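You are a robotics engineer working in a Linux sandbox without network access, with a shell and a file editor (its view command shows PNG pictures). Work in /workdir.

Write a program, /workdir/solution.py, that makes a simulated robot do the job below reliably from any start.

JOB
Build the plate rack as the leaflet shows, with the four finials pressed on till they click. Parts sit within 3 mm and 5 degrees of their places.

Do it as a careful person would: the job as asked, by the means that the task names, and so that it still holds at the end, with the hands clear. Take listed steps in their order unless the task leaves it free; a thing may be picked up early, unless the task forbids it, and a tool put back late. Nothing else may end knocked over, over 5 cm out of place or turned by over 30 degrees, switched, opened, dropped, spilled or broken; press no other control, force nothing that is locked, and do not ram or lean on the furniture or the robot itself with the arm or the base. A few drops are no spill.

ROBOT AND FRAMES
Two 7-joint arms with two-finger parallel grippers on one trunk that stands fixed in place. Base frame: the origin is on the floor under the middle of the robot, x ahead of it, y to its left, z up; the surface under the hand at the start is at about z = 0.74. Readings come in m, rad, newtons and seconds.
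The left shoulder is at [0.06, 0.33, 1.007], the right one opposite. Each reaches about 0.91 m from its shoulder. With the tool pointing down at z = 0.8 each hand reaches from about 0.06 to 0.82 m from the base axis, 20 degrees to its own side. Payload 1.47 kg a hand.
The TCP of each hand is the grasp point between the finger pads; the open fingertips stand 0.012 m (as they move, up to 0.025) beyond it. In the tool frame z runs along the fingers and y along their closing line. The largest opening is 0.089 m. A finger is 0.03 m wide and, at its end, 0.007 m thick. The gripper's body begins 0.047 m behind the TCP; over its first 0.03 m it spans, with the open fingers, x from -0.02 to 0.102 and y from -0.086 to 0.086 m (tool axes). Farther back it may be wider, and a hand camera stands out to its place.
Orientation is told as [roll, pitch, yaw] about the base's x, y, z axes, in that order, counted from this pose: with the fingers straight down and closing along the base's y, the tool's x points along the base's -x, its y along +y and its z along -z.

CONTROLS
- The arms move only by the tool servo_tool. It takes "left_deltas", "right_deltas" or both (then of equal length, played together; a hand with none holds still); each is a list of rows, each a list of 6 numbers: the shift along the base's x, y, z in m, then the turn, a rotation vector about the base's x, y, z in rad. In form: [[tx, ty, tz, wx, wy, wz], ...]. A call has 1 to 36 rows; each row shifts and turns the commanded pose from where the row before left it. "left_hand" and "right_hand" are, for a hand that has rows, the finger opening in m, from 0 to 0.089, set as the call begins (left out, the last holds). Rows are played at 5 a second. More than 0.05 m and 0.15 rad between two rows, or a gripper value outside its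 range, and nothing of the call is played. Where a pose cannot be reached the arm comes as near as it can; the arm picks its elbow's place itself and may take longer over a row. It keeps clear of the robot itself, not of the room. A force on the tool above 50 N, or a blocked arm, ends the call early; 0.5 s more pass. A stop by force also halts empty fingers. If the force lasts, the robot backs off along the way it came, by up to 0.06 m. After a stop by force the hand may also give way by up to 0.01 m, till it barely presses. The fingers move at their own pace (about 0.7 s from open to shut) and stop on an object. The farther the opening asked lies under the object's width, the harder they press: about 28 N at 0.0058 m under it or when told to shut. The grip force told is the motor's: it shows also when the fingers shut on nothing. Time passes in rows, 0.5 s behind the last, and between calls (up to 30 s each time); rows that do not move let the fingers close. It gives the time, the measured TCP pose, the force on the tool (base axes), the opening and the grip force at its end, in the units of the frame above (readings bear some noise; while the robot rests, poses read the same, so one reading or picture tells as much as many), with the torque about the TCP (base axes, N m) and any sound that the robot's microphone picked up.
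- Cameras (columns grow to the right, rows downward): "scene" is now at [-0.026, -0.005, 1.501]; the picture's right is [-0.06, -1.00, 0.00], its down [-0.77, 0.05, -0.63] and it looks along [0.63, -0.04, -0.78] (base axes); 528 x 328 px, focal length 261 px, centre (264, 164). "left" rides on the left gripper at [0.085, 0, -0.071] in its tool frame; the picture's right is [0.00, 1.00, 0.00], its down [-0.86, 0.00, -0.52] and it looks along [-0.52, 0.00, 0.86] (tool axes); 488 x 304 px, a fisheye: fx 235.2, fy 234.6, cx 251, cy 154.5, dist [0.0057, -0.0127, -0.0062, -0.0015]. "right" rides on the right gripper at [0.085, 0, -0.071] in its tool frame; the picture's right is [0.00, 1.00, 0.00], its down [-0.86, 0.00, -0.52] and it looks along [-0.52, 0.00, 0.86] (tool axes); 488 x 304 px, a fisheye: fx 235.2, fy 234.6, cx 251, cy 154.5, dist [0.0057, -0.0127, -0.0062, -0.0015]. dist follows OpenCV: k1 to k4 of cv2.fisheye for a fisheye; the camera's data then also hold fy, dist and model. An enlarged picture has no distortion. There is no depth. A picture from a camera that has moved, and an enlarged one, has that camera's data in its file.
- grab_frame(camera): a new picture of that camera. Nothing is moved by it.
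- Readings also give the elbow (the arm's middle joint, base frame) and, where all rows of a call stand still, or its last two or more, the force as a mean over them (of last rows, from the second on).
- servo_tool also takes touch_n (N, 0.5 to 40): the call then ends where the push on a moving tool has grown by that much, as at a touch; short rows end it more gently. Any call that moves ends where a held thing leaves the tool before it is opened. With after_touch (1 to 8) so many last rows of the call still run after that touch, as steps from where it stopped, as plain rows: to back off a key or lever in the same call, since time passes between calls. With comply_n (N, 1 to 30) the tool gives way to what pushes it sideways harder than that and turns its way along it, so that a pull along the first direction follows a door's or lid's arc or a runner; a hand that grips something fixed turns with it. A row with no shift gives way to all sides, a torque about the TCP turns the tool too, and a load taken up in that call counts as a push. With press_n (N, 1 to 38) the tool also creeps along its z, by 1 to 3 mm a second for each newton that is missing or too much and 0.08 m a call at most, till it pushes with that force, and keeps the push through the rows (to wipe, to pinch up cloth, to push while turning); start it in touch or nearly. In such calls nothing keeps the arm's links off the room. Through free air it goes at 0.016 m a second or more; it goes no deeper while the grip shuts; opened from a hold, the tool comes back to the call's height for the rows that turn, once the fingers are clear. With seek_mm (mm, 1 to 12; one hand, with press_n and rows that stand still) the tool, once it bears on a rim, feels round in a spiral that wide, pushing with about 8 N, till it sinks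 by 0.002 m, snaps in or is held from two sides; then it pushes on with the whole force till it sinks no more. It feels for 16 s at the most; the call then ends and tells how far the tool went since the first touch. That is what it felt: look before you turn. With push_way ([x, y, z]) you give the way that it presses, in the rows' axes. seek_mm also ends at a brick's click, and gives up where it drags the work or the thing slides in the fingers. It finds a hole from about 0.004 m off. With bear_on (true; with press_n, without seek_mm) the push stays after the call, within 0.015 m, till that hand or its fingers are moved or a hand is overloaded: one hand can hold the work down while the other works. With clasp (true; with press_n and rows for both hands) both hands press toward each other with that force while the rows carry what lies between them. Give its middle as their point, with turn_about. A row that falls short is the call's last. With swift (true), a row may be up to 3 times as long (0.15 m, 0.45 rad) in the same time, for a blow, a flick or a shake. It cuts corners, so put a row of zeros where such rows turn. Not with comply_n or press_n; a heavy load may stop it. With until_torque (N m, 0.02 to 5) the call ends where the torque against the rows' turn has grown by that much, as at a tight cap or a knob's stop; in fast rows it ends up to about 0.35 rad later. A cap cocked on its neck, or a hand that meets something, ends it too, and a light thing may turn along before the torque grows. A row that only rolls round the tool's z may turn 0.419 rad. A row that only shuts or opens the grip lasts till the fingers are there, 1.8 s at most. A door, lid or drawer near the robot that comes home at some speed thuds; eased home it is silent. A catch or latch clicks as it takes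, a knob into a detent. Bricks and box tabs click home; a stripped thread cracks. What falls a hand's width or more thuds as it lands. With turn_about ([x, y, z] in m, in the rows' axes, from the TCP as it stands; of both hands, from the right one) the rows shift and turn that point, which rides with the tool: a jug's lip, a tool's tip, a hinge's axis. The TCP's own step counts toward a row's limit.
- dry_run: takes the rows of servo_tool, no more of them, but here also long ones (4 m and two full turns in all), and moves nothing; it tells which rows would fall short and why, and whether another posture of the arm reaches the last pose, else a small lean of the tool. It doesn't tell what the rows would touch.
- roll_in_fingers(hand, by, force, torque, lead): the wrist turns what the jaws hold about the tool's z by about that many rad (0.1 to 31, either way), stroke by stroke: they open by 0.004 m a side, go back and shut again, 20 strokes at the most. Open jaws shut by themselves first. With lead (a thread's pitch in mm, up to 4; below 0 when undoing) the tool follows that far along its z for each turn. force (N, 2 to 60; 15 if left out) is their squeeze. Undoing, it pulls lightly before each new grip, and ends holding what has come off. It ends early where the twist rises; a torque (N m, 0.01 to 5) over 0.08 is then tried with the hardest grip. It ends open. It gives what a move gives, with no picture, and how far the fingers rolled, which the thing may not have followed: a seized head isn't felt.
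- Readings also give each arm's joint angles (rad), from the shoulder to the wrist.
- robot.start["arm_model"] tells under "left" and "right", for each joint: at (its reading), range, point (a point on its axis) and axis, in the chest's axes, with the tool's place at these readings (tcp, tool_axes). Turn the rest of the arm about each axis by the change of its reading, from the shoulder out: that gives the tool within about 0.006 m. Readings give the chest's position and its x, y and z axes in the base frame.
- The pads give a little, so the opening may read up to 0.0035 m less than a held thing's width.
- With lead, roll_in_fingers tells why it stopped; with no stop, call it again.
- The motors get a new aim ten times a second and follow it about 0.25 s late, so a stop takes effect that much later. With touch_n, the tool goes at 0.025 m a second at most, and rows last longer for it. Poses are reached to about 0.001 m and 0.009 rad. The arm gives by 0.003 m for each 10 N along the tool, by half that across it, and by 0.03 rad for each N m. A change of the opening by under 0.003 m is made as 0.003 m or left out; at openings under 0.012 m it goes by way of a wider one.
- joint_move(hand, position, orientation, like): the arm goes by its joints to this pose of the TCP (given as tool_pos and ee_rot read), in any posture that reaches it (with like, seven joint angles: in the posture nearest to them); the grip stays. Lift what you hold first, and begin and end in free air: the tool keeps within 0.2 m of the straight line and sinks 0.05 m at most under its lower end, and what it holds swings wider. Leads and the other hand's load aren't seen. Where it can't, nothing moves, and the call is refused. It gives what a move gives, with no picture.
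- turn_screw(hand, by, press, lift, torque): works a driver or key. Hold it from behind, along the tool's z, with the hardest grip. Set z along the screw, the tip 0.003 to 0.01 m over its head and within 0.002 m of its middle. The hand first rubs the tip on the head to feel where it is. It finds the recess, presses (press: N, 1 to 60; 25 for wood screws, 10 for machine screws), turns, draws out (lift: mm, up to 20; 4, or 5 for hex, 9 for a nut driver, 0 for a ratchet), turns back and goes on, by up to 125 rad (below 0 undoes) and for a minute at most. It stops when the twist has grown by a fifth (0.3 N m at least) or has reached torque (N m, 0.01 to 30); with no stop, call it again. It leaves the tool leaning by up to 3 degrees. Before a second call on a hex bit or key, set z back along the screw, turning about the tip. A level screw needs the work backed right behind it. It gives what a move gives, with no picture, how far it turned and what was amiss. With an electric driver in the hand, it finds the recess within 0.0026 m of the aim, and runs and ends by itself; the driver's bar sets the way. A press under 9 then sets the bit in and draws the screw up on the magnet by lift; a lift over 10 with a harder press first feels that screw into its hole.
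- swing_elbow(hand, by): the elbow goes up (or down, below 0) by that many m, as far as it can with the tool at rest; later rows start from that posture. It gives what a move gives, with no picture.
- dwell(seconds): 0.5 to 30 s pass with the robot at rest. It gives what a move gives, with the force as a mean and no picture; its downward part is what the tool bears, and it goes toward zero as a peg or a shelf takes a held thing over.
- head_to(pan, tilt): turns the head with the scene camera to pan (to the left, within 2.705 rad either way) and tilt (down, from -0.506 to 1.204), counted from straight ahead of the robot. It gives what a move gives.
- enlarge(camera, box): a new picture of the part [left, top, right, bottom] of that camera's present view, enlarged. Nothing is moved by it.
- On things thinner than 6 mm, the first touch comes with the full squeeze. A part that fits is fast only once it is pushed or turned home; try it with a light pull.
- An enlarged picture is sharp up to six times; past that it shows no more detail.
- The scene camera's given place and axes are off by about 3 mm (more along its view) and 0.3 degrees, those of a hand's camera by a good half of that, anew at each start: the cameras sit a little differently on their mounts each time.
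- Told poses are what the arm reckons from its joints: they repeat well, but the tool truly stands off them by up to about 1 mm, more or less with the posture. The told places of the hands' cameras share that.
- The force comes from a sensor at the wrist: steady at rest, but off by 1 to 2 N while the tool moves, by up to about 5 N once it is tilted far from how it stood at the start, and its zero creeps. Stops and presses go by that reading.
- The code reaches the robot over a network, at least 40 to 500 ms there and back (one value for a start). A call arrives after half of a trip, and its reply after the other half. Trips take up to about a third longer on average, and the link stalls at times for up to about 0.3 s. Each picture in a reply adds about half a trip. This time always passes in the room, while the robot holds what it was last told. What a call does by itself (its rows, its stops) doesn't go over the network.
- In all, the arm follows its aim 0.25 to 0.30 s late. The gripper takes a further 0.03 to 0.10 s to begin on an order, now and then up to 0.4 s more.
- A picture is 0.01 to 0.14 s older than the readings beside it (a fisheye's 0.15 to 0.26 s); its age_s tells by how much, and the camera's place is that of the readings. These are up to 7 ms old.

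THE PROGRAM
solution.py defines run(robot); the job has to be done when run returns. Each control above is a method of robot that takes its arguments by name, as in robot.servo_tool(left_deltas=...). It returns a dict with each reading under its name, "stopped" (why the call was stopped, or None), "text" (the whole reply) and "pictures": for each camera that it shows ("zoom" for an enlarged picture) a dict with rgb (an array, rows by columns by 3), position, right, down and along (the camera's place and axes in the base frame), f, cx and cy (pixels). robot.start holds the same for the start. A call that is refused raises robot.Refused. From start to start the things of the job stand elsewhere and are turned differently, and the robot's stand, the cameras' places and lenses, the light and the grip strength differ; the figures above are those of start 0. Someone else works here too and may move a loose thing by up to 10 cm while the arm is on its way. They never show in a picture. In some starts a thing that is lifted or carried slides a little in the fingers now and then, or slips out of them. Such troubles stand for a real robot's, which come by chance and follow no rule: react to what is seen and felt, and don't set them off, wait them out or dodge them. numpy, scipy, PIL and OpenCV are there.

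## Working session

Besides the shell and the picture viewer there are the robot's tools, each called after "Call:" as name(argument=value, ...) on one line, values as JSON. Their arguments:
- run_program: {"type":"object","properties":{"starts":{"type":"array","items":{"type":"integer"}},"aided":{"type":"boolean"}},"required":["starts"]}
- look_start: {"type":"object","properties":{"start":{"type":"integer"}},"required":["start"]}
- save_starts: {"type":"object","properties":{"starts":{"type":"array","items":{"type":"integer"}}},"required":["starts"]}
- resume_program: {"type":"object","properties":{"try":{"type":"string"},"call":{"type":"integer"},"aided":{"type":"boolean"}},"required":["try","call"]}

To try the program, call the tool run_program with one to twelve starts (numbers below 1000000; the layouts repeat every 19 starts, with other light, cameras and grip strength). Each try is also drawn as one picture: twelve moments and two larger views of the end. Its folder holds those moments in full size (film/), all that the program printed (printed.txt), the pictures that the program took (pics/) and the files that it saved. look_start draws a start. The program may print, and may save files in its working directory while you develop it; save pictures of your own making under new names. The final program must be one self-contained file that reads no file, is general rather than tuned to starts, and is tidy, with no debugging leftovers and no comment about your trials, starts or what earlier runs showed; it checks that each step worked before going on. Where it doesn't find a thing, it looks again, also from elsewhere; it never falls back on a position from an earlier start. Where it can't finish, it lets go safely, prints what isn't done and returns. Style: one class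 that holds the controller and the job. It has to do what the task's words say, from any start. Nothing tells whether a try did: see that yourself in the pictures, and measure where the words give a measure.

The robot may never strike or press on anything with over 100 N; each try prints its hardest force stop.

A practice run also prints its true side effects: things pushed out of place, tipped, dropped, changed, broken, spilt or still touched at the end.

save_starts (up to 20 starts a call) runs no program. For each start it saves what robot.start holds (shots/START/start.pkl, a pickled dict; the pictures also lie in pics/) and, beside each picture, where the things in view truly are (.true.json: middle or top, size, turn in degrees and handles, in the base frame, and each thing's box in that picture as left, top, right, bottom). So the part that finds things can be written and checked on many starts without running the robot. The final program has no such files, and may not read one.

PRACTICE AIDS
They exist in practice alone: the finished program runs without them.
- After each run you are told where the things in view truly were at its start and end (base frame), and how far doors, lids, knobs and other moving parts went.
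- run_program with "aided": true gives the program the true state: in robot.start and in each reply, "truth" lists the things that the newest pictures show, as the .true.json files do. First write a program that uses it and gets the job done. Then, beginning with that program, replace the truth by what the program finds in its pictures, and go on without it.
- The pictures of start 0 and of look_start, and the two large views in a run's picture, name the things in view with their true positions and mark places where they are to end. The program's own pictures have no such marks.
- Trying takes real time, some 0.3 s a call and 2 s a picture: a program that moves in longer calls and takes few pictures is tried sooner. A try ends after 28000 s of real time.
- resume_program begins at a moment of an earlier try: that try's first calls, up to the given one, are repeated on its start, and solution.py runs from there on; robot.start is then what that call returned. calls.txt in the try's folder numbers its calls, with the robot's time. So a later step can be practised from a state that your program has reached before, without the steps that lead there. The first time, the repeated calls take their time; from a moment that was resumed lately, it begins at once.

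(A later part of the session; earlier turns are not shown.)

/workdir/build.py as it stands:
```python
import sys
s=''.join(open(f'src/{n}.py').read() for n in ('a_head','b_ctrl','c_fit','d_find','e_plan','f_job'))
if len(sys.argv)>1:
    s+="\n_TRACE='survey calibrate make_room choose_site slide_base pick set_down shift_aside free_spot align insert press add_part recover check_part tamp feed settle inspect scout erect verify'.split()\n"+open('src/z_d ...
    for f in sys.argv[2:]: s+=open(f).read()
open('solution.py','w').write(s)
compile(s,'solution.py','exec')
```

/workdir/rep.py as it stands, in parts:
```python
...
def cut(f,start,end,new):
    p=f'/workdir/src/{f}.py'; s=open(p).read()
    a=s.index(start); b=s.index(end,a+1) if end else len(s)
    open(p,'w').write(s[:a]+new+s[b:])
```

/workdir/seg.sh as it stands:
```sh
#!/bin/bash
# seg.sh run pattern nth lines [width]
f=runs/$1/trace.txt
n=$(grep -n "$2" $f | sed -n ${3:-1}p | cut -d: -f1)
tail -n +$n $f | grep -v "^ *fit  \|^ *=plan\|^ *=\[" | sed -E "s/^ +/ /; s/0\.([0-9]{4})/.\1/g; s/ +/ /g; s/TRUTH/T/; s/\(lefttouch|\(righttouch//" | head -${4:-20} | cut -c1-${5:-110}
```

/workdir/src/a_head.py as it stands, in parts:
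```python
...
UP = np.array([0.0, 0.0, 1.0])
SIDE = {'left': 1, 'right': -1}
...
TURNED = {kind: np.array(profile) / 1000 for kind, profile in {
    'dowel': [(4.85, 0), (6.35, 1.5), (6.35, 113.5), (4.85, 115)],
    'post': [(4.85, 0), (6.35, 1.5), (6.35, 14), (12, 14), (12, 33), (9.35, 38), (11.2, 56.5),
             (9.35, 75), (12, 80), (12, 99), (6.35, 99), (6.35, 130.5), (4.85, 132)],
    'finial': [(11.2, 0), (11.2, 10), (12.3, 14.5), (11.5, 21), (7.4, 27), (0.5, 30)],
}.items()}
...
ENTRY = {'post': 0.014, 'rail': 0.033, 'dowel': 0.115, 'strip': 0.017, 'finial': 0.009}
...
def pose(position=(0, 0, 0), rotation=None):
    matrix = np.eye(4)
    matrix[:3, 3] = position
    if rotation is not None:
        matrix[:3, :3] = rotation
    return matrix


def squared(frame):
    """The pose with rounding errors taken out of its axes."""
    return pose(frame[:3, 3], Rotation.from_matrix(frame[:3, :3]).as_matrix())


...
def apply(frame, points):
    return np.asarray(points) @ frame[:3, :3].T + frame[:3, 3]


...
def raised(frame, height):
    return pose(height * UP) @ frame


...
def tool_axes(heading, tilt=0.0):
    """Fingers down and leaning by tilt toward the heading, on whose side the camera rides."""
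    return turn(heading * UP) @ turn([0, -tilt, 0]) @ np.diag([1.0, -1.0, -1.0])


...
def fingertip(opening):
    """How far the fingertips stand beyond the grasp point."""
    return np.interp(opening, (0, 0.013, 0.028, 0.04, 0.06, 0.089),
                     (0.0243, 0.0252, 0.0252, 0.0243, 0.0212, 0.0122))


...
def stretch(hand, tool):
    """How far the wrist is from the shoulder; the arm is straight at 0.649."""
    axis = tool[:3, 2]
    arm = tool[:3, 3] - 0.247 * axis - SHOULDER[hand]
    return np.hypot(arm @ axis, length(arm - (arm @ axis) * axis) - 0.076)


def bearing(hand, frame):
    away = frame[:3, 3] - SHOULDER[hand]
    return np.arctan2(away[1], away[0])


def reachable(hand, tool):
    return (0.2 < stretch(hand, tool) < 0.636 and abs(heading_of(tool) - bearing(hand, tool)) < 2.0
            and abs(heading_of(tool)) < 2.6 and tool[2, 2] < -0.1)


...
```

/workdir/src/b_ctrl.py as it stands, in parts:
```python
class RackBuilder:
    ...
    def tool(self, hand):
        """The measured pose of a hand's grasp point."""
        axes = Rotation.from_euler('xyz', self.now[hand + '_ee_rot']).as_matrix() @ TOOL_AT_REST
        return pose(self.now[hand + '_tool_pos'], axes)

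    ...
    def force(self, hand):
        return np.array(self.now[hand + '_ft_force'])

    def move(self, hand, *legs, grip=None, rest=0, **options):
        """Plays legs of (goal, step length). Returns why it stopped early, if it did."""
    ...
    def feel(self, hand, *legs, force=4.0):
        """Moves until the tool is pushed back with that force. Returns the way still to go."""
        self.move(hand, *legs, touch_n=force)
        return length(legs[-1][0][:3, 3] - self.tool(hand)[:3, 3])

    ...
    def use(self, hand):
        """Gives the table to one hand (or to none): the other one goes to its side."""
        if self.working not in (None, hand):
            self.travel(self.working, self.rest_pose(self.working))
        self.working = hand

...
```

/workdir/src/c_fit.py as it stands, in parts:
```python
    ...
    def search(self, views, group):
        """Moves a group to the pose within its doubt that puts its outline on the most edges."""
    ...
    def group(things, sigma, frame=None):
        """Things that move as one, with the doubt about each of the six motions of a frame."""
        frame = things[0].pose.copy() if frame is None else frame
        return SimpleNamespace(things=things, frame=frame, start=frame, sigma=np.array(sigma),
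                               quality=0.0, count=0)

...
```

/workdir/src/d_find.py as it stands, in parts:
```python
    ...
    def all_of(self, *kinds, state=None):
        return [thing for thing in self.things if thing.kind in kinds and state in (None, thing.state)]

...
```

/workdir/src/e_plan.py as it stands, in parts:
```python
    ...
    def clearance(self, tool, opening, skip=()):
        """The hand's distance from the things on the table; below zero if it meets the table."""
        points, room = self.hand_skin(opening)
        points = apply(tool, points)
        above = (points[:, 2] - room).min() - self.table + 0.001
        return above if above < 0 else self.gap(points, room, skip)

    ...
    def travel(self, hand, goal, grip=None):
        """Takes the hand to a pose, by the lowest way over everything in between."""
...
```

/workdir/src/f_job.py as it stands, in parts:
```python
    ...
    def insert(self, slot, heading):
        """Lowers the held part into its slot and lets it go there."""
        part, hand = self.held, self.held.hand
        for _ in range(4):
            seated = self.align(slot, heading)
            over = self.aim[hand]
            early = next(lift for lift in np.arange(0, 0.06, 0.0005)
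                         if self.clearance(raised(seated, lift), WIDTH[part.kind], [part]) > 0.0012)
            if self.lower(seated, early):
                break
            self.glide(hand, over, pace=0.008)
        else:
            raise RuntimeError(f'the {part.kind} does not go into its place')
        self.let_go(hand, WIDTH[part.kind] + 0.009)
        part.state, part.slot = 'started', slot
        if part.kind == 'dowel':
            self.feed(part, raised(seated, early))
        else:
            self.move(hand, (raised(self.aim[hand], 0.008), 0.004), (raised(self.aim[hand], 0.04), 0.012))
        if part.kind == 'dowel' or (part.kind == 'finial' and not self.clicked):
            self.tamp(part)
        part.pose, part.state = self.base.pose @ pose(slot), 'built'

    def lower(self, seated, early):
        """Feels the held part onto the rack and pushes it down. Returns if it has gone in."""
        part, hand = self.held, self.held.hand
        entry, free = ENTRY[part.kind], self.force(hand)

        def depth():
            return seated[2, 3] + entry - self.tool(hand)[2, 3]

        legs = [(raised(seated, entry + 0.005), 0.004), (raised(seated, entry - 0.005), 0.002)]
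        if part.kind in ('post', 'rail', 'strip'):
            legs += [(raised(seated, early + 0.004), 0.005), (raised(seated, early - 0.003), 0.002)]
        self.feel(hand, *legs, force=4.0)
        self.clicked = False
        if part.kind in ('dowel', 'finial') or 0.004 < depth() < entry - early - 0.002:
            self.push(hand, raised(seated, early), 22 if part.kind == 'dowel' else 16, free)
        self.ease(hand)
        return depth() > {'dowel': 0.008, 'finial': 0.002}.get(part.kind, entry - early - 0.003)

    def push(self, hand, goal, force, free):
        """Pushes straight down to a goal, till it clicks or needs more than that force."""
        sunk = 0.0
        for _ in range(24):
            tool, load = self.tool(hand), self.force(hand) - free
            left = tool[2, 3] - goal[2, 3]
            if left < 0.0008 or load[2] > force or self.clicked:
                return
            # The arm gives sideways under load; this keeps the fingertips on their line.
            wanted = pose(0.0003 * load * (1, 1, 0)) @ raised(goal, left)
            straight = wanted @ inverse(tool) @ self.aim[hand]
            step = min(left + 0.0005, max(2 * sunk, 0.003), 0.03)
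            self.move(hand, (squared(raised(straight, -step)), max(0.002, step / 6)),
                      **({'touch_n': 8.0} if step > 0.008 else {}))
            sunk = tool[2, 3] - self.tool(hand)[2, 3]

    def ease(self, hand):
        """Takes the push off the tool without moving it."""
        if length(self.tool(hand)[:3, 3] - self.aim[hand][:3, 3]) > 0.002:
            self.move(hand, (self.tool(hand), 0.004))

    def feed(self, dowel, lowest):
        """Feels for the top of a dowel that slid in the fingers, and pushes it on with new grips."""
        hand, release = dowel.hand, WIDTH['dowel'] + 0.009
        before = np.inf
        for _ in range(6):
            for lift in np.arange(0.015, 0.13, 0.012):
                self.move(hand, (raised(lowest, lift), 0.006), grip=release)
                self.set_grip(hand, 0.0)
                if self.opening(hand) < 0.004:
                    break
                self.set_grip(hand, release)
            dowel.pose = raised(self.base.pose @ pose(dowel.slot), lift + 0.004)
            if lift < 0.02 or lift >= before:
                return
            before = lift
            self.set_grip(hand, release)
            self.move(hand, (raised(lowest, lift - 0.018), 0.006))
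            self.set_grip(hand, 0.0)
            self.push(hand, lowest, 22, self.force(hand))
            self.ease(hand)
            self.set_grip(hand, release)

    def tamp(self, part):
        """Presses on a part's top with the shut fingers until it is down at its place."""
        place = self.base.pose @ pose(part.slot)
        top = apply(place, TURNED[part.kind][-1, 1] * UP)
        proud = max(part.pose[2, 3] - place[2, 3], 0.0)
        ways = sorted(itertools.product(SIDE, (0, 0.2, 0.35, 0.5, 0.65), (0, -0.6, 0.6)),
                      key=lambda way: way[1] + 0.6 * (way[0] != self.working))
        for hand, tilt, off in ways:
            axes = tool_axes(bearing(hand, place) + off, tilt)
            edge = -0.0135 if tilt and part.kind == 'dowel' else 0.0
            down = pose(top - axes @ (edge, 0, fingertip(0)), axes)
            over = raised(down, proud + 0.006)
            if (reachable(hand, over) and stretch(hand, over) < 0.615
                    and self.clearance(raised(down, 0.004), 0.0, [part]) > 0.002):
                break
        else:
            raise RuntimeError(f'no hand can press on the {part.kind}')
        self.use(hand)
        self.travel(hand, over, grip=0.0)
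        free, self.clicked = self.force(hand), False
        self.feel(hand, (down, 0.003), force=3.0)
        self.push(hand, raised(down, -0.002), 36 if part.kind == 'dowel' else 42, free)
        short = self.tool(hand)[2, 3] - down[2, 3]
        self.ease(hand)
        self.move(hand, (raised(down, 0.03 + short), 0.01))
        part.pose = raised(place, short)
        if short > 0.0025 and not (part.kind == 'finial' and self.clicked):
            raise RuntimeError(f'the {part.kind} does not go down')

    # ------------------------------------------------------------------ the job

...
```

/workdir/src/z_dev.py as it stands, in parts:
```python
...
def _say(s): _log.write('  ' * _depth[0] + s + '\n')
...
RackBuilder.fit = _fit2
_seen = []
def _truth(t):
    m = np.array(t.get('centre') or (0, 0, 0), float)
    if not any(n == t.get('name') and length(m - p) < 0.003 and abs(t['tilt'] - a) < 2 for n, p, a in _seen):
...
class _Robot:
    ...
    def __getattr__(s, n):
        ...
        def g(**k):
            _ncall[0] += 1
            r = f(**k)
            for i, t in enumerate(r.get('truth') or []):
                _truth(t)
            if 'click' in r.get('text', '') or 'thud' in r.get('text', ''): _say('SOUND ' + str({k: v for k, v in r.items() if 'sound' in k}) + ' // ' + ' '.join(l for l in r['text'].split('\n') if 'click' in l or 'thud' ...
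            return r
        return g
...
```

```bash
cd /workdir; ./seg.sh 015_start37 "add_part finial" 2 85 150 | grep -v "^ pick\|check_part"
```

```text
add_part finial t=1145
 #657 l n13 [.4870 .3285 .8218 h22.7 t0.3] F[-0.3 -0.3 0.7] o.0449 
 fit ov056 finial q0.82 n95 d[-2.1 0.5 -0. 0. -0. -0. ]
 #659 l n2 [.4851 .3288 .8126 h22.7 t0.2] F[ 0.1 -0.1 0.6] o.0449 
 #660 l n11 T3.5 [.4849 .3290 .7720 h22.7 t0.3] F[ 0.2 -0.5 0.6] o.0449 
 #661 l n1 [.4849 .3289 .7720 h22.7 t0.3] F[ 0.1 -0.4 0.7] o0.025 
 #662 l n5 [.4850 .3291 .8074 h22.7 t0.1] F[ 0.1 -0.4 0.5] o0.025 
 insert (-.1250,.0500,.1310) -.6642 t=1161
 align (-.1250,.0500,.1310) -.6642 t=1161
 #663 l n16 [.5048 -.0190 .9261 h-38.2 t0.5] F[-0.1 -0.1 0. ] o0.025 
 fit ov057 base q0.77 n1225 d[ 0.6 1.8 0. 0. -0. -0.4] | finial q0.85 n101 d[ 0.8 -0.1 0.2 -0.2 15.6 -0. ]
 #666 l n3 [.5025 -.0181 .9217 h-38.2 t1.2] F[ 0.1 -0.4 0.5] o0.025 
 #667 l n7 T4.0 [.5025 -.0183 .9070 h-38.2 t1.2] F[-0.1 -0.2 0.7] o0.025 
 #668 l n2 [.5037 -.0184 .9047 h-38.2 t1.1] F[-0.3 -0.2 2.3] o0.025 
 #669 l n2 [.5031 -.0186 .9044 h-38.2 t1.0] F[0.1 0.1 4.2] o0.025 
 #670 l n1 [.5036 -.0184 .9043 h-37.7 t1.1] F[-0.9 -0.1 6.6] o0.025 
 #671 l n1 [.5036 -.0184 .9043 h-38.2 t1.4] F[-0.4 0.3 7.6] o0.025 
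 #672 l n1 [.5031 -.0185 .9042 h-38.2 t0.9] F[0.1 0.3 9.9] o0.025 
 #673 l n1 [.5027 -.0183 .9033 h-37.8 t0.9] F[ 0. -0.3 10.2] o0.025 
 #674 l n2 [.5022 -.0181 .9033 h-37.8 t0.9] F[ 0.7 -0.3 1.7] o0.025 
 #675 l n1 [.5020 -.0178 .9033 h-37.8 t0.9] F[0.2 0.2 0.8] o.0339 
 #676 l n6 [.5019 -.0178 .9431 h-37.8 t0.9] F[ 0.3 -0.2 0.4] o.0339 
 tamp finial@[.5032 -.0186 .8702 y-48.2 l0.3] t=1180
 #677 l n3 [.5038 -.0187 .9308 h-38.3 t0.2] F[0.2 0.1 0.8] o0.0 
 #678 l n3 T3.0 [.5042 -.0190 .9257 h-38.3 t0.1] F[-0.1 0.1 2.4] o0.0 
 #679 l n2 [.5042 -.0188 .9255 h-38.3 t0.2] F[-0.2 -0.3 6.5] o0.0 
 #680 l n2 [.5046 -.0193 .9254 h-37.8 t0.3] F[-0.5 0.4 10.7] o0.0 
 T rail [0.652 0.12 0.759] y91 t101 [0.74, 0.778]
 #681 l n2 [.5041 -.0194 .9253 h-38.2 t0.6] F[-0.2 0.5 14.4] o0.0 
 #682 l n2 [.5042 -.0195 .9252 h-38.2 t0.2] F[-0.2 0.7 18.3] o0.0 
 #683 l n2 [.5046 -.0193 .9251 h-38.2 t0.2] F[-0.6 0.2 22.2] o0.0 
 #684 l n2 [.5044 -.0191 .9251 h-38.2 t0.5] F[ 0.2 0.1 25.3] o0.0 
 #685 l n2 [.5043 -.0198 .9250 h-38.1 t0.3] F[ 0.3 0.3 29.4] o0.0 
 #686 l n2 [.5047 -.0196 .9250 h-38.1 t0.3] F[-0.7 0.6 32.4] o0.0 
 #687 l n2 [.5043 -.0191 .9250 h-38.2 t0.6] F[-0.1 -0.3 36.2] o0.0 
 #688 l n2 [.5045 -.0191 .9249 h-38.2 t0.2] F[ 0.1 -0.6 40.2] o0.0 
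 #689 l n2 [.5044 -.0196 .9249 h-38.2 t0.4] F[-0.3 0.1 44.3] o0.0 
 T post [ 0.722 -0.006 0.752] y-63 t90 [0.737, 0.767]
 T dowel [0.673 0.047 0.754] y-87 t90 [0.745, 0.763]
 T rail [0.653 0.121 0.754] y92 t90 [0.74, 0.768]
 #690 l n9 [.5033 -.0191 .9253 h-38.1 t0.3] F[ 0.6 -0.2 3.1] o0.0 
 #691 l n4 [.5033 -.0189 .9551 h-38.2 t0.2] F[ 0.1 -0.1 0.6] o0.0 
add_part finial t=1199
 #692 l n16 [.4557 -.0888 .8223 h-115.1 t0.2] F[0.1 0. 0.9] o.0445 
 fit ov058 finial q0.87 n86 d[-0.1 -0.8 -0. 0. 0. 0. ]
 #694 l n2 [.4560 -.0897 .8119 h-115.1 t0.2] F[ 0.4 -0.1 0.6] o.0445 
 #695 l n11 T3.5 [.4559 -.0892 .7712 h-115.1 t0.2] F[ 0. -0.2 0.5] o.0445 
 #696 l n1 [.4558 -.0892 .7714 h-115.1 t0.2] F[-0.3 -0.3 0.5] o.0242 
 #697 l n5 [.4558 -.0896 .8066 h-115.1 t0.2] F[-0.1 -0.2 0.2] o.0242 
 insert (.1250,.0500,.1310) -.2594 t=1212
 align (.1250,.0500,.1310) -.2594 t=1212
 #698 l n21 [.4519 .2253 .9255 h-15.1 t0.4] F[-0.5 0.2 0.6] o.0242 
 fit ov059 base q0.81 n1221 d[ 0.4 0.3 -0. 0. -0. -0.4] | finial q0.88 n90 d[ 0.9 0.3 -1. 0.8 17.8 0. ]
 #701 l n3 [.4505 .2264 .9195 h-14.9 t1.1] F[-0.4 -0.1 0.5] o.0242 
 #702 l n8 T4.0 [.4511 .2263 .9056 h-14.9 t1.1] F[0.3 0. 0.6] o.0242 
 #703 l n2 [.4519 .2268 .9040 h-15.0 t1.0] F[ 0.3 -1.2 3.2] o.0242 
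 #704 l n2 [.4532 .2264 .9040 h-14.5 t1.3] F[-0.7 0.3 9.1] o.0242 
 #705 l n2 [.4528 .2263 .9039 h-15.0 t0.8] F[-0.7 -0.2 12.1] o.0242 
 #706 l n2 [.4520 .2261 .9026 h-15.1 t0.9] F[-0.5 -0.3 15.4] o.0242 
 #707 l n1 [.4523 .2264 .9024 h-14.7 t1.2] F[-0.9 -1. 18.7] o.0242 
 #708 l n3 [.4518 .2263 .9025 h-14.6 t1.4] F[ 0.2 -0.4 1.6] o.0242 
 #709 l n1 [.4517 .2263 .9024 h-14.6 t1.4] F[-0.2 -0.3 0.6] o.0335 
 #710 l n6 [.4517 .2261 .9428 h-14.6 t1.3] F[ 0.2 -0.3 0.8] o.0335 
 tamp finial@[.4523 .2259 .8712 y112.1 l0.2] t=1232
 #711 l n3 [.4513 .2261 .9312 h-14.6 t0.3] F[ 0.3 -0.1 0.8] o0.0 
 #712 l n3 T3.0 [.4521 .2262 .9255 h-14.6 t0.3] F[-0.1 -0.3 3.2] o0.0 
 #713 l n2 [.4527 .2258 .9254 h-15.1 t0.5] F[-0.4 0.4 8.1] o0.0 
 #714 l n2 [.4523 .2258 .9252 h-14.7 t0.4] F[-0.3 0. 12.7] o0.0 
 #715 l n2 [.4531 .2260 .9252 h-14.6 t0.0] F[-0.6 -0.2 16.1] o0.0 
 #716 l n2 [.4532 .2258 .9251 h-15.1 t0.4] F[-0.9 0. 20.1] o0.0 
 #717 l n2 [.4528 .2261 .9250 h-15.1 t0.2] F[-0.7 -0.4 24.8] o0.0 
 #718 l n2 [.4527 .2259 .9249 h-14.6 t0.6] F[-1. -0.1 29.6] o0.0 
 #719 l n2 [.4531 .2258 .9249 h-14.6 t0.2] F[-0.2 0. 34.2] o0.0 
 #720 l n2 [.4528 .2260 .9249 h-15.1 t0.3] F[-0.6 -0.6 38.5] o0.0 
 #721 l n2 [.4532 .2259 .9249 h-14.6 t0.3] F[-1.2 0.2 43.6] o0.0 
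 #722 l n8 [.4521 .2256 .9255 h-14.7 t0.1] F[-0.2 0.3 2.3] o0.0 
 #723 l n4 [.4513 .2256 .9549 h-14.6 t0.2] F[ 0. -0.3 0.5] o0.0 
add_part finial t=1249
 #724 l n13 [.2484 .5594 1.0503 h28.7 t0.3] F[ 0.1 -0.2 0.6] o0.0 
 #725 l n3 [.2504 .5590 1.0501 h28.7 t0.3] F[-0.2 -0.5 0.4] o0.0 
```

```bash
cd /workdir; cat > forces.py <<'E'
import sys,re
for run in sys.argv[1:]:
    print('==',run)
    mode=None;out=[]
    def flush():
        global out
        if out: print(mode,' '.join(out))
        out=[]
    for l in open(f'runs/{run}/trace.txt'):
        s=l.strip()
        if s.startswith('add_part') or s.startswith('recover'): flush(); kind=s.split()[1]; mode=None
        elif s.startswith('align') and kind=='dowel': flush(); mode='grip'+s.split()[1][:14]
        elif s.startswith('feed'): flush(); mode=None
        elif s.startswith('tamp') and kind=='dowel': flush(); mode='  tamp'
        elif s.startswith('#') and mode:
            m=re.search(r'\[(\S+) (\S+) (\S+) h\S+ t(\S+)\] F\[(.*?)\]',s); F=[float(x) for x in m.group(5).split()]
            if F[2]>3: out.append(f"{float(m.group(3))*1000-886.5:.0f}:{F[2]:.0f}"+('!' if 'STOP' in s else ''))
    flush()
E
python3 forces.py 015_start37 015_start20 015_start33 | cut -c1-230
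```

```text
== 015_start37
grip(-0.0750,-0.05 104:6 104:8 104:12 103:14 102:17 99:17 95:18 90:22 79:22
  tamp 10:4 11:8 11:12 9:14 6:14 2:15 -0:18 -0:20 -0:24 -0:27 -0:29 -0:32 -0:36 -0:38 -0:3
  tamp 9:4 9:8 9:12 9:16 8:19 6:20 2:20 0:24 -0:27 -0:31 -0:33 -0:36 -0:40
  tamp 11:4 11:8 10:11 9:13 7:15 5:17 0:16 0:20 0:24 0:28 0:31 0:34 -0:38
grip(-0.0750,0.050 103:6 103:10 102:12 101:14 100:16 98:17 94:18 87:19 74:20 48:19 17:19 6:20
  tamp 23:5 23:9 23:14 23:17 21:20 18:20 14:20 4:20 1:25 1:29 1:34 1:37
grip(-0.0250,0.050 103:4 103:8 102:10 102:13 100:16 99:17 96:17 91:17 79:17 57:17 26:17 6:17
  tamp 18:6 18:10 18:14 18:17 15:17 9:17 1:23 1:28 1:32 1:36 1:41
grip(0.0250,0.0500 104:4 104:7 102:9 101:11 99:13 96:13 88:13 74:13 46:13 14:13 6:13
  tamp 14:5 14:10 13:13 10:13 4:13 0:18 1:23 0:27 0:33 0:37
grip(0.0750,0.0500 104:5 104:8 103:11 102:13 101:16 99:18 97:18 94:22 87:21 74:21 47:21 16:21 5:22 5:3
  tamp 20:6 20:11 20:15 20:20 19:21 16:21 11:21 1:24 1:28 1:33 1:37
== 015_start20
grip(-0.0750,-0.05 104:3 104:6 104:9 103:11 102:13 101:15 100:18 97:18 94:20 86:20 71:20 41:20 11:20 6:20
  tamp 19:4 19:8 19:11 19:15 19:18 18:20 15:20 9:19 1:23 1:28 1:31 1:35 1:38
grip(-0.0250,-0.05 105:3 104:6 104:10 104:12 103:14 102:16 101:18 97:18 91:19 79:19 56:19 26:19 5:19 6:3
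  tamp 19:5 19:9 19:12 19:16 18:19 15:19 9:19 1:22 1:28 1:31 1:36 1:39
grip(0.0250,-0.050 104:6 104:10 102:11 102:13 100:15 99:17 94:16 86:16 70:16 40:16 10:16 6:16
  tamp 15:5 15:8 15:12 15:15 12:16 7:15 1:21 1:25 1:27 1:32 1:35 0:39
grip(0.0750,-0.050 104:3 104:7 103:10 103:12 103:16 102:18 99:18 95:20 90:24
  tamp 108:4 108:8 108:12 108:15 108:19 108:23 108:26 105:26 100:26 100:6 100:10 100:14 100:17 100:21 100:25 99:27 96:27 91:28 90:7 90:10 90:14 90:18 90:3
grip(0.0750,-0.050 104:4 103:6 102:8 97:6 95:6 94:7 93:10 91:12 90:14 90:17 89:20 84:18 79:24
  tamp 7:4 7:8 7:12 7:16 7:18 6:22 6:26 6:30 6:34 6:38
grip(0.0750,-0.050 113:4 113:7 113:11 112:14 111:15 85:4 85:8 85:11 85:14 85:18 85:21 85:24
  tamp 19:4 19:7 18:11 18:14 18:18 18:20 18:24 18:27 17:31 17:33 16:36 17:4
== 015_start33
grip(-0.0750,-0.05 104:5 102:9 101:10 97:10 91:11 78:11 53:11 24:11 6:11
  tamp 14:4 14:8 13:11 11:11 5:10 1:13 1:18 1:22 1:24 1:28 1:30 1:34 1:38
  tamp 3:4 3:8 3:11 3:13 3:16 3:19 3:22 3:24 3:27 3:29 3:32 3:34 3:37
grip(0.0250,-0.050 12:6 12:12 8:11 7:12
  tamp 18:6 18:10 17:12 13:11 7:11 3:15 3:17 3:20 3:22 3:25 3:27 3:30 3:33 3:34 3:38
grip(0.0750,-0.050 106:5 105:7 105:10 103:11 102:13 100:14 96:14 90:15 76:14 48:14 18:15 6:16
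  tamp 17:6 17:9 16:12 15:15 12:14 6:15 3:19 3:21 3:24 3:26 3:30 3:31 3:35 3:37
grip(-0.0750,0.050 104:6 104:9 104:12 104:14 102:16 99:17 96:19 94:23
  tamp 10:4 10:8 10:11 10:15 10:18 9:20 5:20 0:23 0:26 0:28 0:31 0:33 0:35 0:39
  tamp 11:4 11:8 11:12 10:15 7:14 1:15 1:19 1:22 0:25 0:28 0:30 0:34 0:36
  tamp 11:4 11:8 10:11 8:12 4:12 1:15 1:19 0:23 0:24 0:28 0:30 0:33 0:36
```

```bash
cd /workdir; cat rep.py; python3 - <<'E'
import re
p='src/f_job.py'; s=open(p).read()
a=s.index("        if part.kind == 'dowel':\n            self.feed"); b=s.index("    def lower(self")
s=s[:a]+'''        clear = raised(seated, max(ENTRY[part.kind] + 0.012, 0.04))
        self.move(hand, (raised(self.aim[hand], 0.008), 0.004), (clear, 0.015))
        if part.kind == 'dowel':
            part.pose = raised(self.base.pose @ pose(slot), ENTRY['dowel'] - 0.004)
            self.tamp(part, 0.022)
        if part.kind == 'dowel' or (part.kind == 'finial' and not self.clicked):
            self.tamp(part)
        part.pose, part.state = self.base.pose @ pose(slot), 'built'

'''+s[b:]
s=s.replace('''            self.push(hand, raised(seated, early), 22 if part.kind == 'dowel' else 16, free)
''','''            self.push(hand, raised(seated, max(early, entry - 0.013)), 22 if part.kind == 'dowel' else 16, free)
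        if part.kind == 'dowel' and len(self.all_of('dowel', state='built')) % 2:
            self.push(hand, raised(seated, early), 19, free, 0.024)
''')
s=s.replace("def push(self, hand, goal, force, free):","def push(self, hand, goal, force, free, stride=0.005):")
s=s.replace("for _ in range(24):\n            tool, load","for _ in range(36):\n            tool, load")
s=s.replace('''max(2 * sunk, 0.003), 0.03)
            self.move(hand, (squared(raised(straight, -step)), max(0.002, step / 6)),
                      **({'touch_n': 8.0} if step > 0.008 else {}))
''','''max(2 * sunk, 0.003), stride)
            self.move(hand, (squared(raised(straight, -step)), max(0.002, step / 5)))
''')
a=s.index("    def feed(self"); b=s.index("    def tamp(self")
s=s[:a]+s[b:]
a=s.index("    def tamp(self"); b=s.index("    # ------------------------------------------------------------------ the job")
s=s[:a]+'''    def tamp(self, part, leave=0.0):
        """Presses on a part's top with the shut fingers until it is that much over its place."""
        place = self.base.pose @ pose(part.slot)
        top = apply(place, (TURNED[part.kind][-1, 1] + leave) * UP)
        proud = max(part.pose[2, 3] - place[2, 3] - leave, 0.0)
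        ways = sorted(itertools.product(SIDE, (0, 0.1, 0.2, 0.35, 0.5, 0.65), (0, -0.6, 0.6)),
                      key=lambda way: way[1] + 0.6 * (way[0] != self.working))
        for hand, tilt, off in ways:
            axes = tool_axes(bearing(hand, place) + off, tilt)
            edge = -0.0135 if tilt and part.kind == 'dowel' else 0.0
            down = pose(top - axes @ (edge, 0, fingertip(0)), axes)
            over = raised(down, proud + 0.006)
            if (reachable(hand, over) and stretch(hand, over) < 0.62
                    and self.clearance(raised(down, 0.004), 0.0, [part]) > 0.002):
                break
        else:
            raise RuntimeError(f'no hand can press on the {part.kind}')
        self.use(hand)
        self.travel(hand, over, grip=0.0)
        free, self.clicked = self.force(hand), False
        self.feel(hand, (down, 0.004), force=3.0)
        if leave:
            self.push(hand, down, 40, free, 0.012)
        else:
            self.push(hand, raised(down, -0.002), 40, free)
        short = self.tool(hand)[2, 3] - down[2, 3]
        self.ease(hand)
        self.move(hand, (raised(down, 0.012 + short), 0.006))
        part.pose = raised(place, leave + short)
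        if short > 0.0025 and not (part.kind == 'finial' and self.clicked):
            raise RuntimeError(f'the {part.kind} does not go down')

'''+s[b:]
open(p,'w').write(s)
p='src/z_dev.py'; s=open(p).read()
s=s.replace("if 'click' in r.get('text', '') or 'thud' in r.get('text', ''): _say('SOUND ' + str({k: v for k, v in r.items() if 'sound' in k}) + ' // ' + ' '.join(l for l in r['text'].split('\\n') if 'click' in l or 'thud' in l))",
"for l in r.get('text', '').split('\\n'):\n                if 'heard' in l: _say('SOUND ' + l)\n                w = l.split(':')[0]\n                if w not in _words and len(w) < 40: _words.add(w); _say('WORD ' + l[:150])")
s=s.replace("_seen = []\n","_seen = []\n_words = set()\n")
open(p,'w').write(s)
E
grep -n "heard" src/z_dev.py; python3 build.py dev; sed -n '/def lower/,/def push/p' src/f_job.py
```

```text
def rep(f,*pairs):
    p=f'/workdir/src/{f}.py'; s=open(p).read()
    for a,b in zip(pairs[::2],pairs[1::2]):
        assert s.count(a)==1,(f,s.count(a),a)
        s=s.replace(a,b)
    open(p,'w').write(s)
def cut(f,start,end,new):
    p=f'/workdir/src/{f}.py'; s=open(p).read()
    a=s.index(start); b=s.index(end,a+1) if end else len(s)
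    open(p,'w').write(s[:a]+new+s[b:])
84:                if 'heard' in l: _say('SOUND ' + l)
    def lower(self, seated, early):
        """Feels the held part onto the rack and pushes it down. Returns if it has gone in."""
        part, hand = self.held, self.held.hand
        entry, free = ENTRY[part.kind], self.force(hand)

        def depth():
            return seated[2, 3] + entry - self.tool(hand)[2, 3]

        legs = [(raised(seated, entry + 0.005), 0.004), (raised(seated, entry - 0.005), 0.002)]
        if part.kind in ('post', 'rail', 'strip'):
            legs += [(raised(seated, early + 0.004), 0.005), (raised(seated, early - 0.003), 0.002)]
        self.feel(hand, *legs, force=4.0)
        self.clicked = False
        if part.kind in ('dowel', 'finial') or 0.004 < depth() < entry - early - 0.002:
            self.push(hand, raised(seated, max(early, entry - 0.013)), 22 if part.kind == 'dowel' else 16, free)
        if part.kind == 'dowel' and len(self.all_of('dowel', state='built')) % 2:
            self.push(hand, raised(seated, early), 19, free, 0.024)
        self.ease(hand)
        return depth() > {'dowel': 0.008, 'finial': 0.002}.get(part.kind, entry - early - 0.003)

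    def push(self, hand, goal, force, free, stride=0.005):
```

```bash
cd /workdir; python3 - <<'E'
from rep import *
cut('f_job',"        if part.kind in ('dowel', 'finial') or 0.004 < depth()","        self.ease(hand)\n        return depth()",'''        if part.kind == 'dowel':
            self.push(hand, raised(seated, entry - 0.013), 22, free)
            if len(self.all_of('dowel', state='built')) % 2:
                self.push(hand, raised(seated, early), 19, free, 0.024)
        elif part.kind == 'finial':
            self.push(hand, raised(seated, -0.002), 17, free)
        elif 0.004 < depth() < entry - early - 0.002:
            self.push(hand, raised(seated, early), 16, free)
''')
E
python3 build.py dev
```

```text
(no output)
```

Call:
run_program(starts=[20,22,24,25,33,37], aided=true)

```text
start 20: the program ran to its end; ended at 1509 s after 838 calls; force stops 0; side effects: none; picture: runs/016_start20/film.png
truly, at the start (base frame, m): plate rack base middle [0.724, 0.144, 0.751], turned 93.0 degrees; corner post middle [0.703, 0.519, 0.818], turned -90.0 degrees; corner post middle [0.703, 0.473, 0.818], turned -90.0 degrees; corner post middle [0.703, 0.427, 0.818], turned -90.0 degrees; corner post middle [0.703, 0.381, 0.818], turned -90.0 degrees; dowel middle [0.655, 0.519, 0.804], turned -90.0 degrees; dowel middle [0.655, 0.473, 0.804], turned -90.0 degrees; dowel middle [0.655, 0.427, 0.804], turned -90.0 degrees; dowel middle [0.655, 0.381, 0.804], turned -90.0 degrees; dowel middle [0.607, 0.519, 0.804], turned -90.0 degrees; dowel middle [0.607, 0.473, 0.804], turned -90.0 degrees; dowel middle [0.607, 0.427, 0.804], turned -90.0 degrees; dowel middle [0.607, 0.381, 0.804], turned -90.0 degrees; drilled top rail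 middle [0.737, -0.091, 0.76], turned -170.0 degrees; walnut cap strip middle [0.751, -0.186, 0.756], turned 4.0 degrees; drilled top rail middle [0.646, -0.311, 0.748], turned 174.0 degrees
truly, at the end (base frame, m): plate rack base middle [0.548, 0.132, 0.751], turned 92.0 degrees; corner post middle [0.493, 0.254, 0.814], turned -116.0 degrees; corner post middle [0.503, 0.005, 0.814], turned -139.0 degrees; corner post middle [0.593, 0.258, 0.814], turned -107.0 degrees; corner post middle [0.603, 0.009, 0.814], turned -129.0 degrees; dowel middle [0.495, 0.205, 0.805], turned -122.0 degrees; dowel middle [0.497, 0.155, 0.805], turned -125.0 degrees; dowel middle [0.499, 0.105, 0.805], turned -128.0 degrees; dowel middle [0.501, 0.055, 0.805], turned -128.0 degrees; dowel middle [0.595, 0.209, 0.805], turned -119.0 degrees; dowel middle [0.597, 0.159, 0.805], turned -122.0 degrees; dowel middle [0.599, 0.109, 0.805], turned -122.0 degrees; dowel middle [0.601, 0.059, 0.805], turned -127.0 degrees; drilled top rail middle [0.498, 0.13, 0.855], turned -88.0 degrees; walnut cap strip middle [0.598, 0.134, 0.867], turned 92.0 degrees; drilled top rail middle [0.598, 0.133, 0.855], turned -88.0 degrees
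real 2817 cpu 60

start 22: the program ran to its end; ended at 1269 s after 865 calls; force stops 0; side effects: none; picture: runs/016_start22/film.png
truly, at the start (base frame, m): plate rack base middle [0.591, -0.078, 0.751], turned 90.0 degrees; corner post middle [0.603, 0.319, 0.818], turned -90.0 degrees; corner post middle [0.603, 0.273, 0.818], turned -90.0 degrees; corner post middle [0.603, 0.227, 0.818], turned -90.0 degrees; corner post middle [0.603, 0.181, 0.818], turned -90.0 degrees; dowel middle [0.555, 0.319, 0.804], turned -90.0 degrees; dowel middle [0.555, 0.273, 0.804], turned -90.0 degrees; dowel middle [0.555, 0.227, 0.804], turned -90.0 degrees; dowel middle [0.555, 0.181, 0.804], turned -90.0 degrees; dowel middle [0.507, 0.319, 0.804], turned -90.0 degrees; dowel middle [0.507, 0.273, 0.804], turned -90.0 degrees; dowel middle [0.507, 0.227, 0.804], turned -90.0 degrees; dowel middle [0.507, 0.181, 0.804], turned -90.0 degrees; drilled top rail middle [0.615, -0.273, 0.76], turned 0.0 degrees; walnut cap strip middle [0.576, -0.395, 0.756], turned 2.0 degrees; drilled top rail middle [0.615, -0.331, 0.76], turned 0.0 degrees
truly, at the end (base frame, m): plate rack base middle [0.577, -0.067, 0.751], turned 89.0 degrees; corner post middle [0.529, 0.058, 0.814], turned -119.0 degrees; corner post middle [0.526, -0.192, 0.814], turned -130.0 degrees; corner post middle [0.629, 0.058, 0.814], turned -104.0 degrees; corner post middle [0.626, -0.192, 0.814], turned -120.0 degrees; dowel middle [0.528, 0.008, 0.805], turned -123.0 degrees; dowel middle [0.528, -0.042, 0.805], turned -122.0 degrees; dowel middle [0.527, -0.092, 0.805], turned -120.0 degrees; dowel middle [0.527, -0.142, 0.805], turned -119.0 degrees; dowel middle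 [0.628, 0.008, 0.805], turned -118.0 degrees; dowel middle [0.627, -0.042, 0.805], turned -118.0 degrees; dowel middle [0.627, -0.092, 0.805], turned -119.0 degrees; dowel middle [0.626, -0.142, 0.805], turned -121.0 degrees; drilled top rail middle [0.527, -0.067, 0.855], turned 89.0 degrees; walnut cap strip middle [0.528, -0.067, 0.867], turned 89.0 degrees; drilled top rail middle [0.627, -0.067, 0.855], turned 89.0 degrees
real 2568 cpu 77

start 24: the program ran to its end; ended at 1229 s after 760 calls; force stops 0; side effects: none; picture: runs/016_start24/film.png
truly, at the start (base frame, m): plate rack base middle [0.69, 0.111, 0.751], turned -78.0 degrees; corner post middle [0.653, 0.469, 0.818], turned -90.0 degrees; corner post middle [0.653, 0.423, 0.818], turned -90.0 degrees; corner post middle [0.653, 0.377, 0.818], turned -90.0 degrees; corner post middle [0.653, 0.331, 0.818], turned -90.0 degrees; dowel middle [0.605, 0.469, 0.804], turned -90.0 degrees; dowel middle [0.605, 0.423, 0.804], turned -90.0 degrees; dowel middle [0.605, 0.377, 0.804], turned -90.0 degrees; dowel middle [0.605, 0.331, 0.804], turned -90.0 degrees; dowel middle [0.557, 0.469, 0.804], turned -90.0 degrees; dowel middle [0.557, 0.423, 0.804], turned -90.0 degrees; dowel middle [0.557, 0.377, 0.804], turned -90.0 degrees; dowel middle [0.557, 0.331, 0.804], turned -90.0 degrees; drilled top rail middle [0.665, -0.123, 0.76], turned 0.0 degrees; walnut cap strip middle [0.663, -0.234, 0.756], turned 1.0 degrees; drilled top rail middle [0.665, -0.181, 0.76], turned 0.0 degrees
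truly, at the end (base frame, m): plate rack base middle [0.554, 0.08, 0.751], turned -78.0 degrees; corner post middle [0.48, 0.192, 0.814], turned -121.0 degrees; corner post middle [0.53, -0.053, 0.814], turned -138.0 degrees; corner post middle [0.578, 0.213, 0.814], turned -107.0 degrees; corner post middle [0.628, -0.032, 0.814], turned -122.0 degrees; dowel middle [0.49, 0.143, 0.805], turned -127.0 degrees; dowel middle [0.5, 0.094, 0.805], turned -129.0 degrees; dowel middle [0.51, 0.045, 0.805], turned -129.0 degrees; dowel middle [0.52, -0.004, 0.805], turned -126.0 degrees; dowel middle [0.588, 0.163, 0.805], turned -120.0 degrees; dowel middle [0.598, 0.114, 0.805], turned -123.0 degrees; dowel middle [0.608, 0.065, 0.805], turned -126.0 degrees; dowel middle [0.618, 0.016, 0.805], turned -120.0 degrees; drilled top rail middle [0.603, 0.09, 0.855], turned 102.0 degrees; walnut cap strip middle [0.659, -0.167, 0.766], turned 17.0 degrees; drilled top rail middle [0.505, 0.069, 0.855], turned 102.0 degrees
Trouble: a strip slipped out of the fingers.
Trouble: a strip is not where it was seen.
Trouble: a strip is not where it was seen.
Trouble: a strip is not where it was seen.
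Trouble: a strip is not where it was seen.
  File "solution.py", line 1338, in check_part
    raise RuntimeError(f'a {part.kind} is not where it was seen')
RuntimeError: a strip is not where it was seen

real 2229 cpu 77

start 25: the program ran to its end; ended at 1567 s after 857 calls; force stops 0; side effects: none; picture: runs/016_start25/film.png
truly, at the start (base frame, m): plate rack base middle [0.705, 0.132, 0.751], turned -92.0 degrees; corner post middle [0.603, 0.469, 0.818], turned -90.0 degrees; corner post middle [0.603, 0.423, 0.818], turned -90.0 degrees; corner post middle [0.603, 0.377, 0.818], turned -90.0 degrees; corner post middle [0.603, 0.331, 0.818], turned -90.0 degrees; dowel middle [0.555, 0.469, 0.804], turned -90.0 degrees; dowel middle [0.555, 0.423, 0.804], turned -90.0 degrees; dowel middle [0.555, 0.377, 0.804], turned -90.0 degrees; dowel middle [0.555, 0.331, 0.804], turned -90.0 degrees; dowel middle [0.507, 0.469, 0.804], turned -90.0 degrees; dowel middle [0.507, 0.423, 0.804], turned -90.0 degrees; dowel middle [0.507, 0.377, 0.804], turned -90.0 degrees; dowel middle [0.507, 0.331, 0.804], turned -90.0 degrees; drilled top rail middle [0.552, -0.143, 0.76], turned 173.0 degrees; walnut cap strip middle [0.615, -0.239, 0.756], turned 0.0 degrees; drilled top rail middle [0.588, -0.375, 0.748], turned -15.0 degrees
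truly, at the end (base frame, m): plate rack base middle [0.589, 0.077, 0.751], turned -90.0 degrees; corner post middle [0.541, 0.203, 0.814], turned -119.0 degrees; corner post middle [0.539, -0.048, 0.814], turned -139.0 degrees; corner post middle [0.641, 0.202, 0.814], turned -107.0 degrees; corner post middle [0.639, -0.048, 0.814], turned -123.0 degrees; dowel middle [0.54, 0.153, 0.805], turned -124.0 degrees; dowel middle [0.54, 0.103, 0.805], turned -127.0 degrees; dowel middle [0.539, 0.053, 0.805], turned -126.0 degrees; dowel middle [0.539, 0.003, 0.805], turned -125.0 degrees; dowel middle [0.64, 0.152, 0.805], turned -122.0 degrees; dowel middle [0.64, 0.102, 0.805], turned -123.0 degrees; dowel middle [0.639, 0.052, 0.805], turned -123.0 degrees; dowel middle [0.639, 0.002, 0.805], turned -120.0 degrees; drilled top rail middle [0.64, 0.077, 0.855], turned 90.0 degrees; walnut cap strip middle [0.539, 0.077, 0.867], turned 90.0 degrees; drilled top rail middle [0.54, 0.078, 0.855], turned 90.0 degrees
real 2924 cpu 73

start 33: the program ran to its end; ended at 430 s after 231 calls; force stops 0; side effects: none; picture: runs/016_start33/film.png
truly, at the start (base frame, m): plate rack base middle [0.729, -0.037, 0.751], turned 78.0 degrees; corner post middle [0.653, 0.369, 0.818], turned -90.0 degrees; corner post middle [0.653, 0.323, 0.818], turned -90.0 degrees; corner post middle [0.653, 0.277, 0.818], turned -90.0 degrees; corner post middle [0.653, 0.231, 0.818], turned -90.0 degrees; dowel middle [0.605, 0.369, 0.804], turned -90.0 degrees; dowel middle [0.605, 0.323, 0.804], turned -90.0 degrees; dowel middle [0.605, 0.277, 0.804], turned -90.0 degrees; dowel middle [0.605, 0.231, 0.804], turned -90.0 degrees; dowel middle [0.557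, 0.369, 0.804], turned -90.0 degrees; dowel middle [0.557, 0.323, 0.804], turned -90.0 degrees; dowel middle [0.557, 0.277, 0.804], turned -90.0 degrees; dowel middle [0.557, 0.231, 0.804], turned -90.0 degrees; drilled top rail middle [0.665, -0.223, 0.76], turned 0.0 degrees; walnut cap strip middle [0.667, -0.339, 0.756], turned 4.0 degrees; drilled top rail middle [0.665, -0.281, 0.76], turned 0.0 degrees
truly, at the end (base frame, m): plate rack base middle [0.611, -0.02, 0.751], turned 78.0 degrees; corner post middle [0.587, 0.113, 0.814], turned -116.0 degrees; corner post middle [0.536, -0.132, 0.814], turned -133.0 degrees; corner post middle [0.685, 0.093, 0.814], turned -106.0 degrees; corner post middle [0.635, -0.152, 0.814], turned -120.0 degrees; dowel middle [0.605, 0.369, 0.804], turned -90.0 degrees; dowel middle [0.605, 0.323, 0.804], turned -90.0 degrees; dowel middle [0.609, 0.274, 0.804], turned -91.0 degrees; dowel middle [0.605, 0.231, 0.804], turned -90.0 degrees; dowel middle [0.557, 0.369, 0.804], turned -90.0 degrees; dowel middle [0.557, 0.323, 0.804], turned -90.0 degrees; dowel middle [0.58, 0.28, 0.812], turned -90.0 degrees; dowel middle [0.646, -0.103, 0.819], turned -111.0 degrees; drilled top rail middle [0.562, -0.009, 0.855], turned 78.0 degrees; walnut cap strip middle [0.667, -0.339, 0.756], turned 4.0 degrees; drilled top rail middle [0.66, -0.029, 0.855], turned 78.0 degrees
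Trouble: the dowel does not go down.
Trouble: the left hand did not reach its place.
Trouble: the left hand did not reach its place.
Trouble: a dowel is not where it was seen.
  File "solution.py", line 1338, in check_part
    raise RuntimeError(f'a {part.kind} is not where it was seen')
RuntimeError: a dowel is not where it was seen

real 521 cpu 42

start 37: the program ran to its end; ended at 1298 s after 816 calls; force stops 0; side effects: none; picture: runs/016_start37/film.png
truly, at the start (base frame, m): plate rack base middle [0.75, 0.108, 0.751], turned -73.0 degrees; corner post middle [0.703, 0.469, 0.818], turned -90.0 degrees; corner post middle [0.703, 0.423, 0.818], turned -90.0 degrees; corner post middle [0.703, 0.377, 0.818], turned -90.0 degrees; corner post middle [0.703, 0.331, 0.818], turned -90.0 degrees; dowel middle [0.655, 0.469, 0.804], turned -90.0 degrees; dowel middle [0.655, 0.423, 0.804], turned -90.0 degrees; dowel middle [0.655, 0.377, 0.804], turned -90.0 degrees; dowel middle [0.655, 0.331, 0.804], turned -90.0 degrees; dowel middle [0.607, 0.469, 0.804], turned -90.0 degrees; dowel middle [0.607, 0.423, 0.804], turned -90.0 degrees; dowel middle [0.607, 0.377, 0.804], turned -90.0 degrees; dowel middle [0.607, 0.331, 0.804], turned -90.0 degrees; drilled top rail middle [0.661, -0.079, 0.754], turned 2.0 degrees; walnut cap strip middle [0.715, -0.239, 0.756], turned 0.0 degrees; drilled top rail middle [0.796, -0.18, 0.76], turned -6.0 degrees
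truly, at the end (base frame, m): plate rack base middle [0.528, 0.117, 0.751], turned -72.0 degrees; corner post middle [0.443, 0.221, 0.814], turned -118.0 degrees; corner post middle [0.518, -0.018, 0.814], turned -136.0 degrees; corner post middle [0.538, 0.251, 0.814], turned -105.0 degrees; corner post middle [0.613, 0.013, 0.814], turned -121.0 degrees; dowel middle [0.457, 0.173, 0.805], turned -124.0 degrees; dowel middle [0.472, 0.126, 0.805], turned -125.0 degrees; dowel middle [0.488, 0.078, 0.805], turned -130.0 degrees; dowel middle [0.503, 0.03, 0.805], turned -124.0 degrees; dowel middle [0.553, 0.203, 0.805], turned -117.0 degrees; dowel middle [0.568, 0.156, 0.805], turned -119.0 degrees; dowel middle [0.583, 0.108, 0.805], turned -120.0 degrees; dowel middle [0.598, 0.06, 0.805], turned -116.0 degrees; drilled top rail middle [0.48, 0.101, 0.855], turned 108.0 degrees; walnut cap strip middle [0.576, 0.132, 0.867], turned 108.0 degrees; drilled top rail middle [0.576, 0.132, 0.855], turned 108.0 degrees
real 2336 cpu 64
```

```bash
cd /workdir; grep -h "SOUND" runs/016_*/trace.txt | sed 's/^ *//' | sort | uniq -c; grep -c SOUND runs/016_*/trace.txt; grep -h WORD runs/016_start22/trace.txt | cut -c1-140 | sed 's/^ *//' | grep -v "_tool_pos\|ee_rot\|joint\|elbow\|force\|torque\|opening"; python3 forces.py 016_start33 016_start22 | cut -c1-200
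```

```text
     16 SOUND heard: snap
      1 SOUND heard: thud
runs/016_start20/trace.txt:4
runs/016_start22/trace.txt:4
runs/016_start24/trace.txt:1
runs/016_start25/trace.txt:4
runs/016_start33/trace.txt:0
runs/016_start37/trace.txt:4
WORD time: 3.4
WORD chest position: [0.0001, -0.0001, 1.007]
WORD chest axes: [[1.0, 0.0, 0.0], [0.0, 1.0, 0.0], [0.0, 0.0, 1.0]]
WORD head pan, tilt: [-0.091, 0.906]
WORD taken
WORD stops so far: 1
WORD stopped in row 2 (left hand): the arm was blocked (hand on something outside); the commanded pose is now the measured one
WORD heard: snap
== 016_start33
  tamp 15:4 15:8 15:12 15:16 15:19 14:23 14:27 14:31 14:35 14:39 14:42
grip(-0.0750,-0.05 122:5 123:8
grip(-0.0750,-0.05 123:4 123:7 123:11
== 016_start22
grip(-0.0750,-0.05 105:4 104:7 103:10 102:11 99:13 96:13
  tamp 103:5 103:9 103:12 100:13 94:12 83:12 71:12 58:13 46:13 35:13 22:13
  tamp 22:5 22:9 22:12 20:13 15:13 10:12 4:12 1:15 1:17 1:22 1:24 1:27 1:30 1:34 1:37 1:39 1:41
grip(-0.0250,-0.05 105:4 105:8 105:10 104:14 103:16 102:18 98:18 96:21 96:21
  tamp 110:5 110:9 110:13 110:17 110:21 110:24 108:25 105:26 99:26 86:26 74:25 63:26 51:26 39:26 27:26 23:26
  tamp 23:4 23:9 23:13 23:17 23:21 23:25 22:26 19:26 14:26 8:26 4:26 1:30 1:34 1:36 1:39 1:43
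grip(0.0250,-0.050 105:3 104:7 104:10 104:14 104:16 101:17 98:18 96:20 95:21
  tamp 109:5 109:8 109:12 109:16 109:19 109:23 108:24 104:24 98:24 86:25 73:24 61:24 50:25 39:25 26:25 23:24
  tamp 23:5 23:8 23:12 23:16 23:20 23:24 21:24 18:25 13:24 9:25 3:25 1:28 1:31 1:34 1:37 1:39 1:42
grip(0.0750,-0.050 105:5 104:7 103:9 102:11 100:11 96:12 93:12 86:11 73:11 48:11 24:11 7:11
  tamp 15:4 14:7 14:10 12:11 9:12 4:12 1:13 1:16 1:19 1:21 1:24 1:26 0:29 1:31 1:33 1:35 1:38 1:41
grip(-0.0750,0.050 105:6 105:8 105:11 105:14 104:17 102:17 98:18 97:20 95:20
  tamp 113:4 113:7 113:10 112:13 112:16 112:19 112:22 112:23 111:26 109:28 104:28 95:28 83:28 71:28 59:28 47:28 35:28 25:28
  tamp 23:4 23:8 23:11 23:14 23:17 22:20 22:24 22:27 21:28 18:28 13:28 8:28 2:28 1:30 1:33 1:35 1:37 1:40 1:5 1:8 1:10 1:13 1:15 1:18 1:21 1:23 1:26 1:28 1:32 1:33 1:35 1:38 1:40 1:4
grip(-0.0250,0.050 104:6 104:9 103:11 102:14 101:15 99:17 96:17 95:20 95:21
  tamp 108:4 108:8 108:11 108:15 108:18 107:20 104:21 98:20 87:20 75:21 64:21 52:21 40:21 28:20 23:21
  tamp 23:4 23:8 23:11 23:15 23:18 22:20 20:20 15:21 9:20 4:20 1:22 1:27 1:29 1:31 1:35 1:37 1:39 1:43
grip(0.0250,0.0500 105:6 105:9 103:11 102:12 101:15 99:16 95:16
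  tamp 103:4 103:8 103:11 103:15 101:16 97:16 89:15 78:16 66:16 53:16 42:16 30:15 22:16
  tamp 22:4 22:8 21:12 21:15 20:16 17:16 12:16 6:15 2:16 1:19 1:22 1:25 1:27 1:30 1:32 1:35 1:37 1:40 1:42
grip(0.0750,0.0500 105:6 105:9 105:12 104:14 104:18 101:17 97:19 94:19
  tamp 111:4 111:8 111:12 111:16 110:19 110:23 110:25 109:28 106:28 101:28 89:28 77:28 65:27 54:28 42:27 29:27 23:28
  tamp 23:4 23:9 23:12 23:16 23:20 23:24 23:27 21:28 16:28 12:28 6:28 1:28 1:31 1:35 1:38 1:40 1:43
```

View /workdir/runs/016_start22/film.png

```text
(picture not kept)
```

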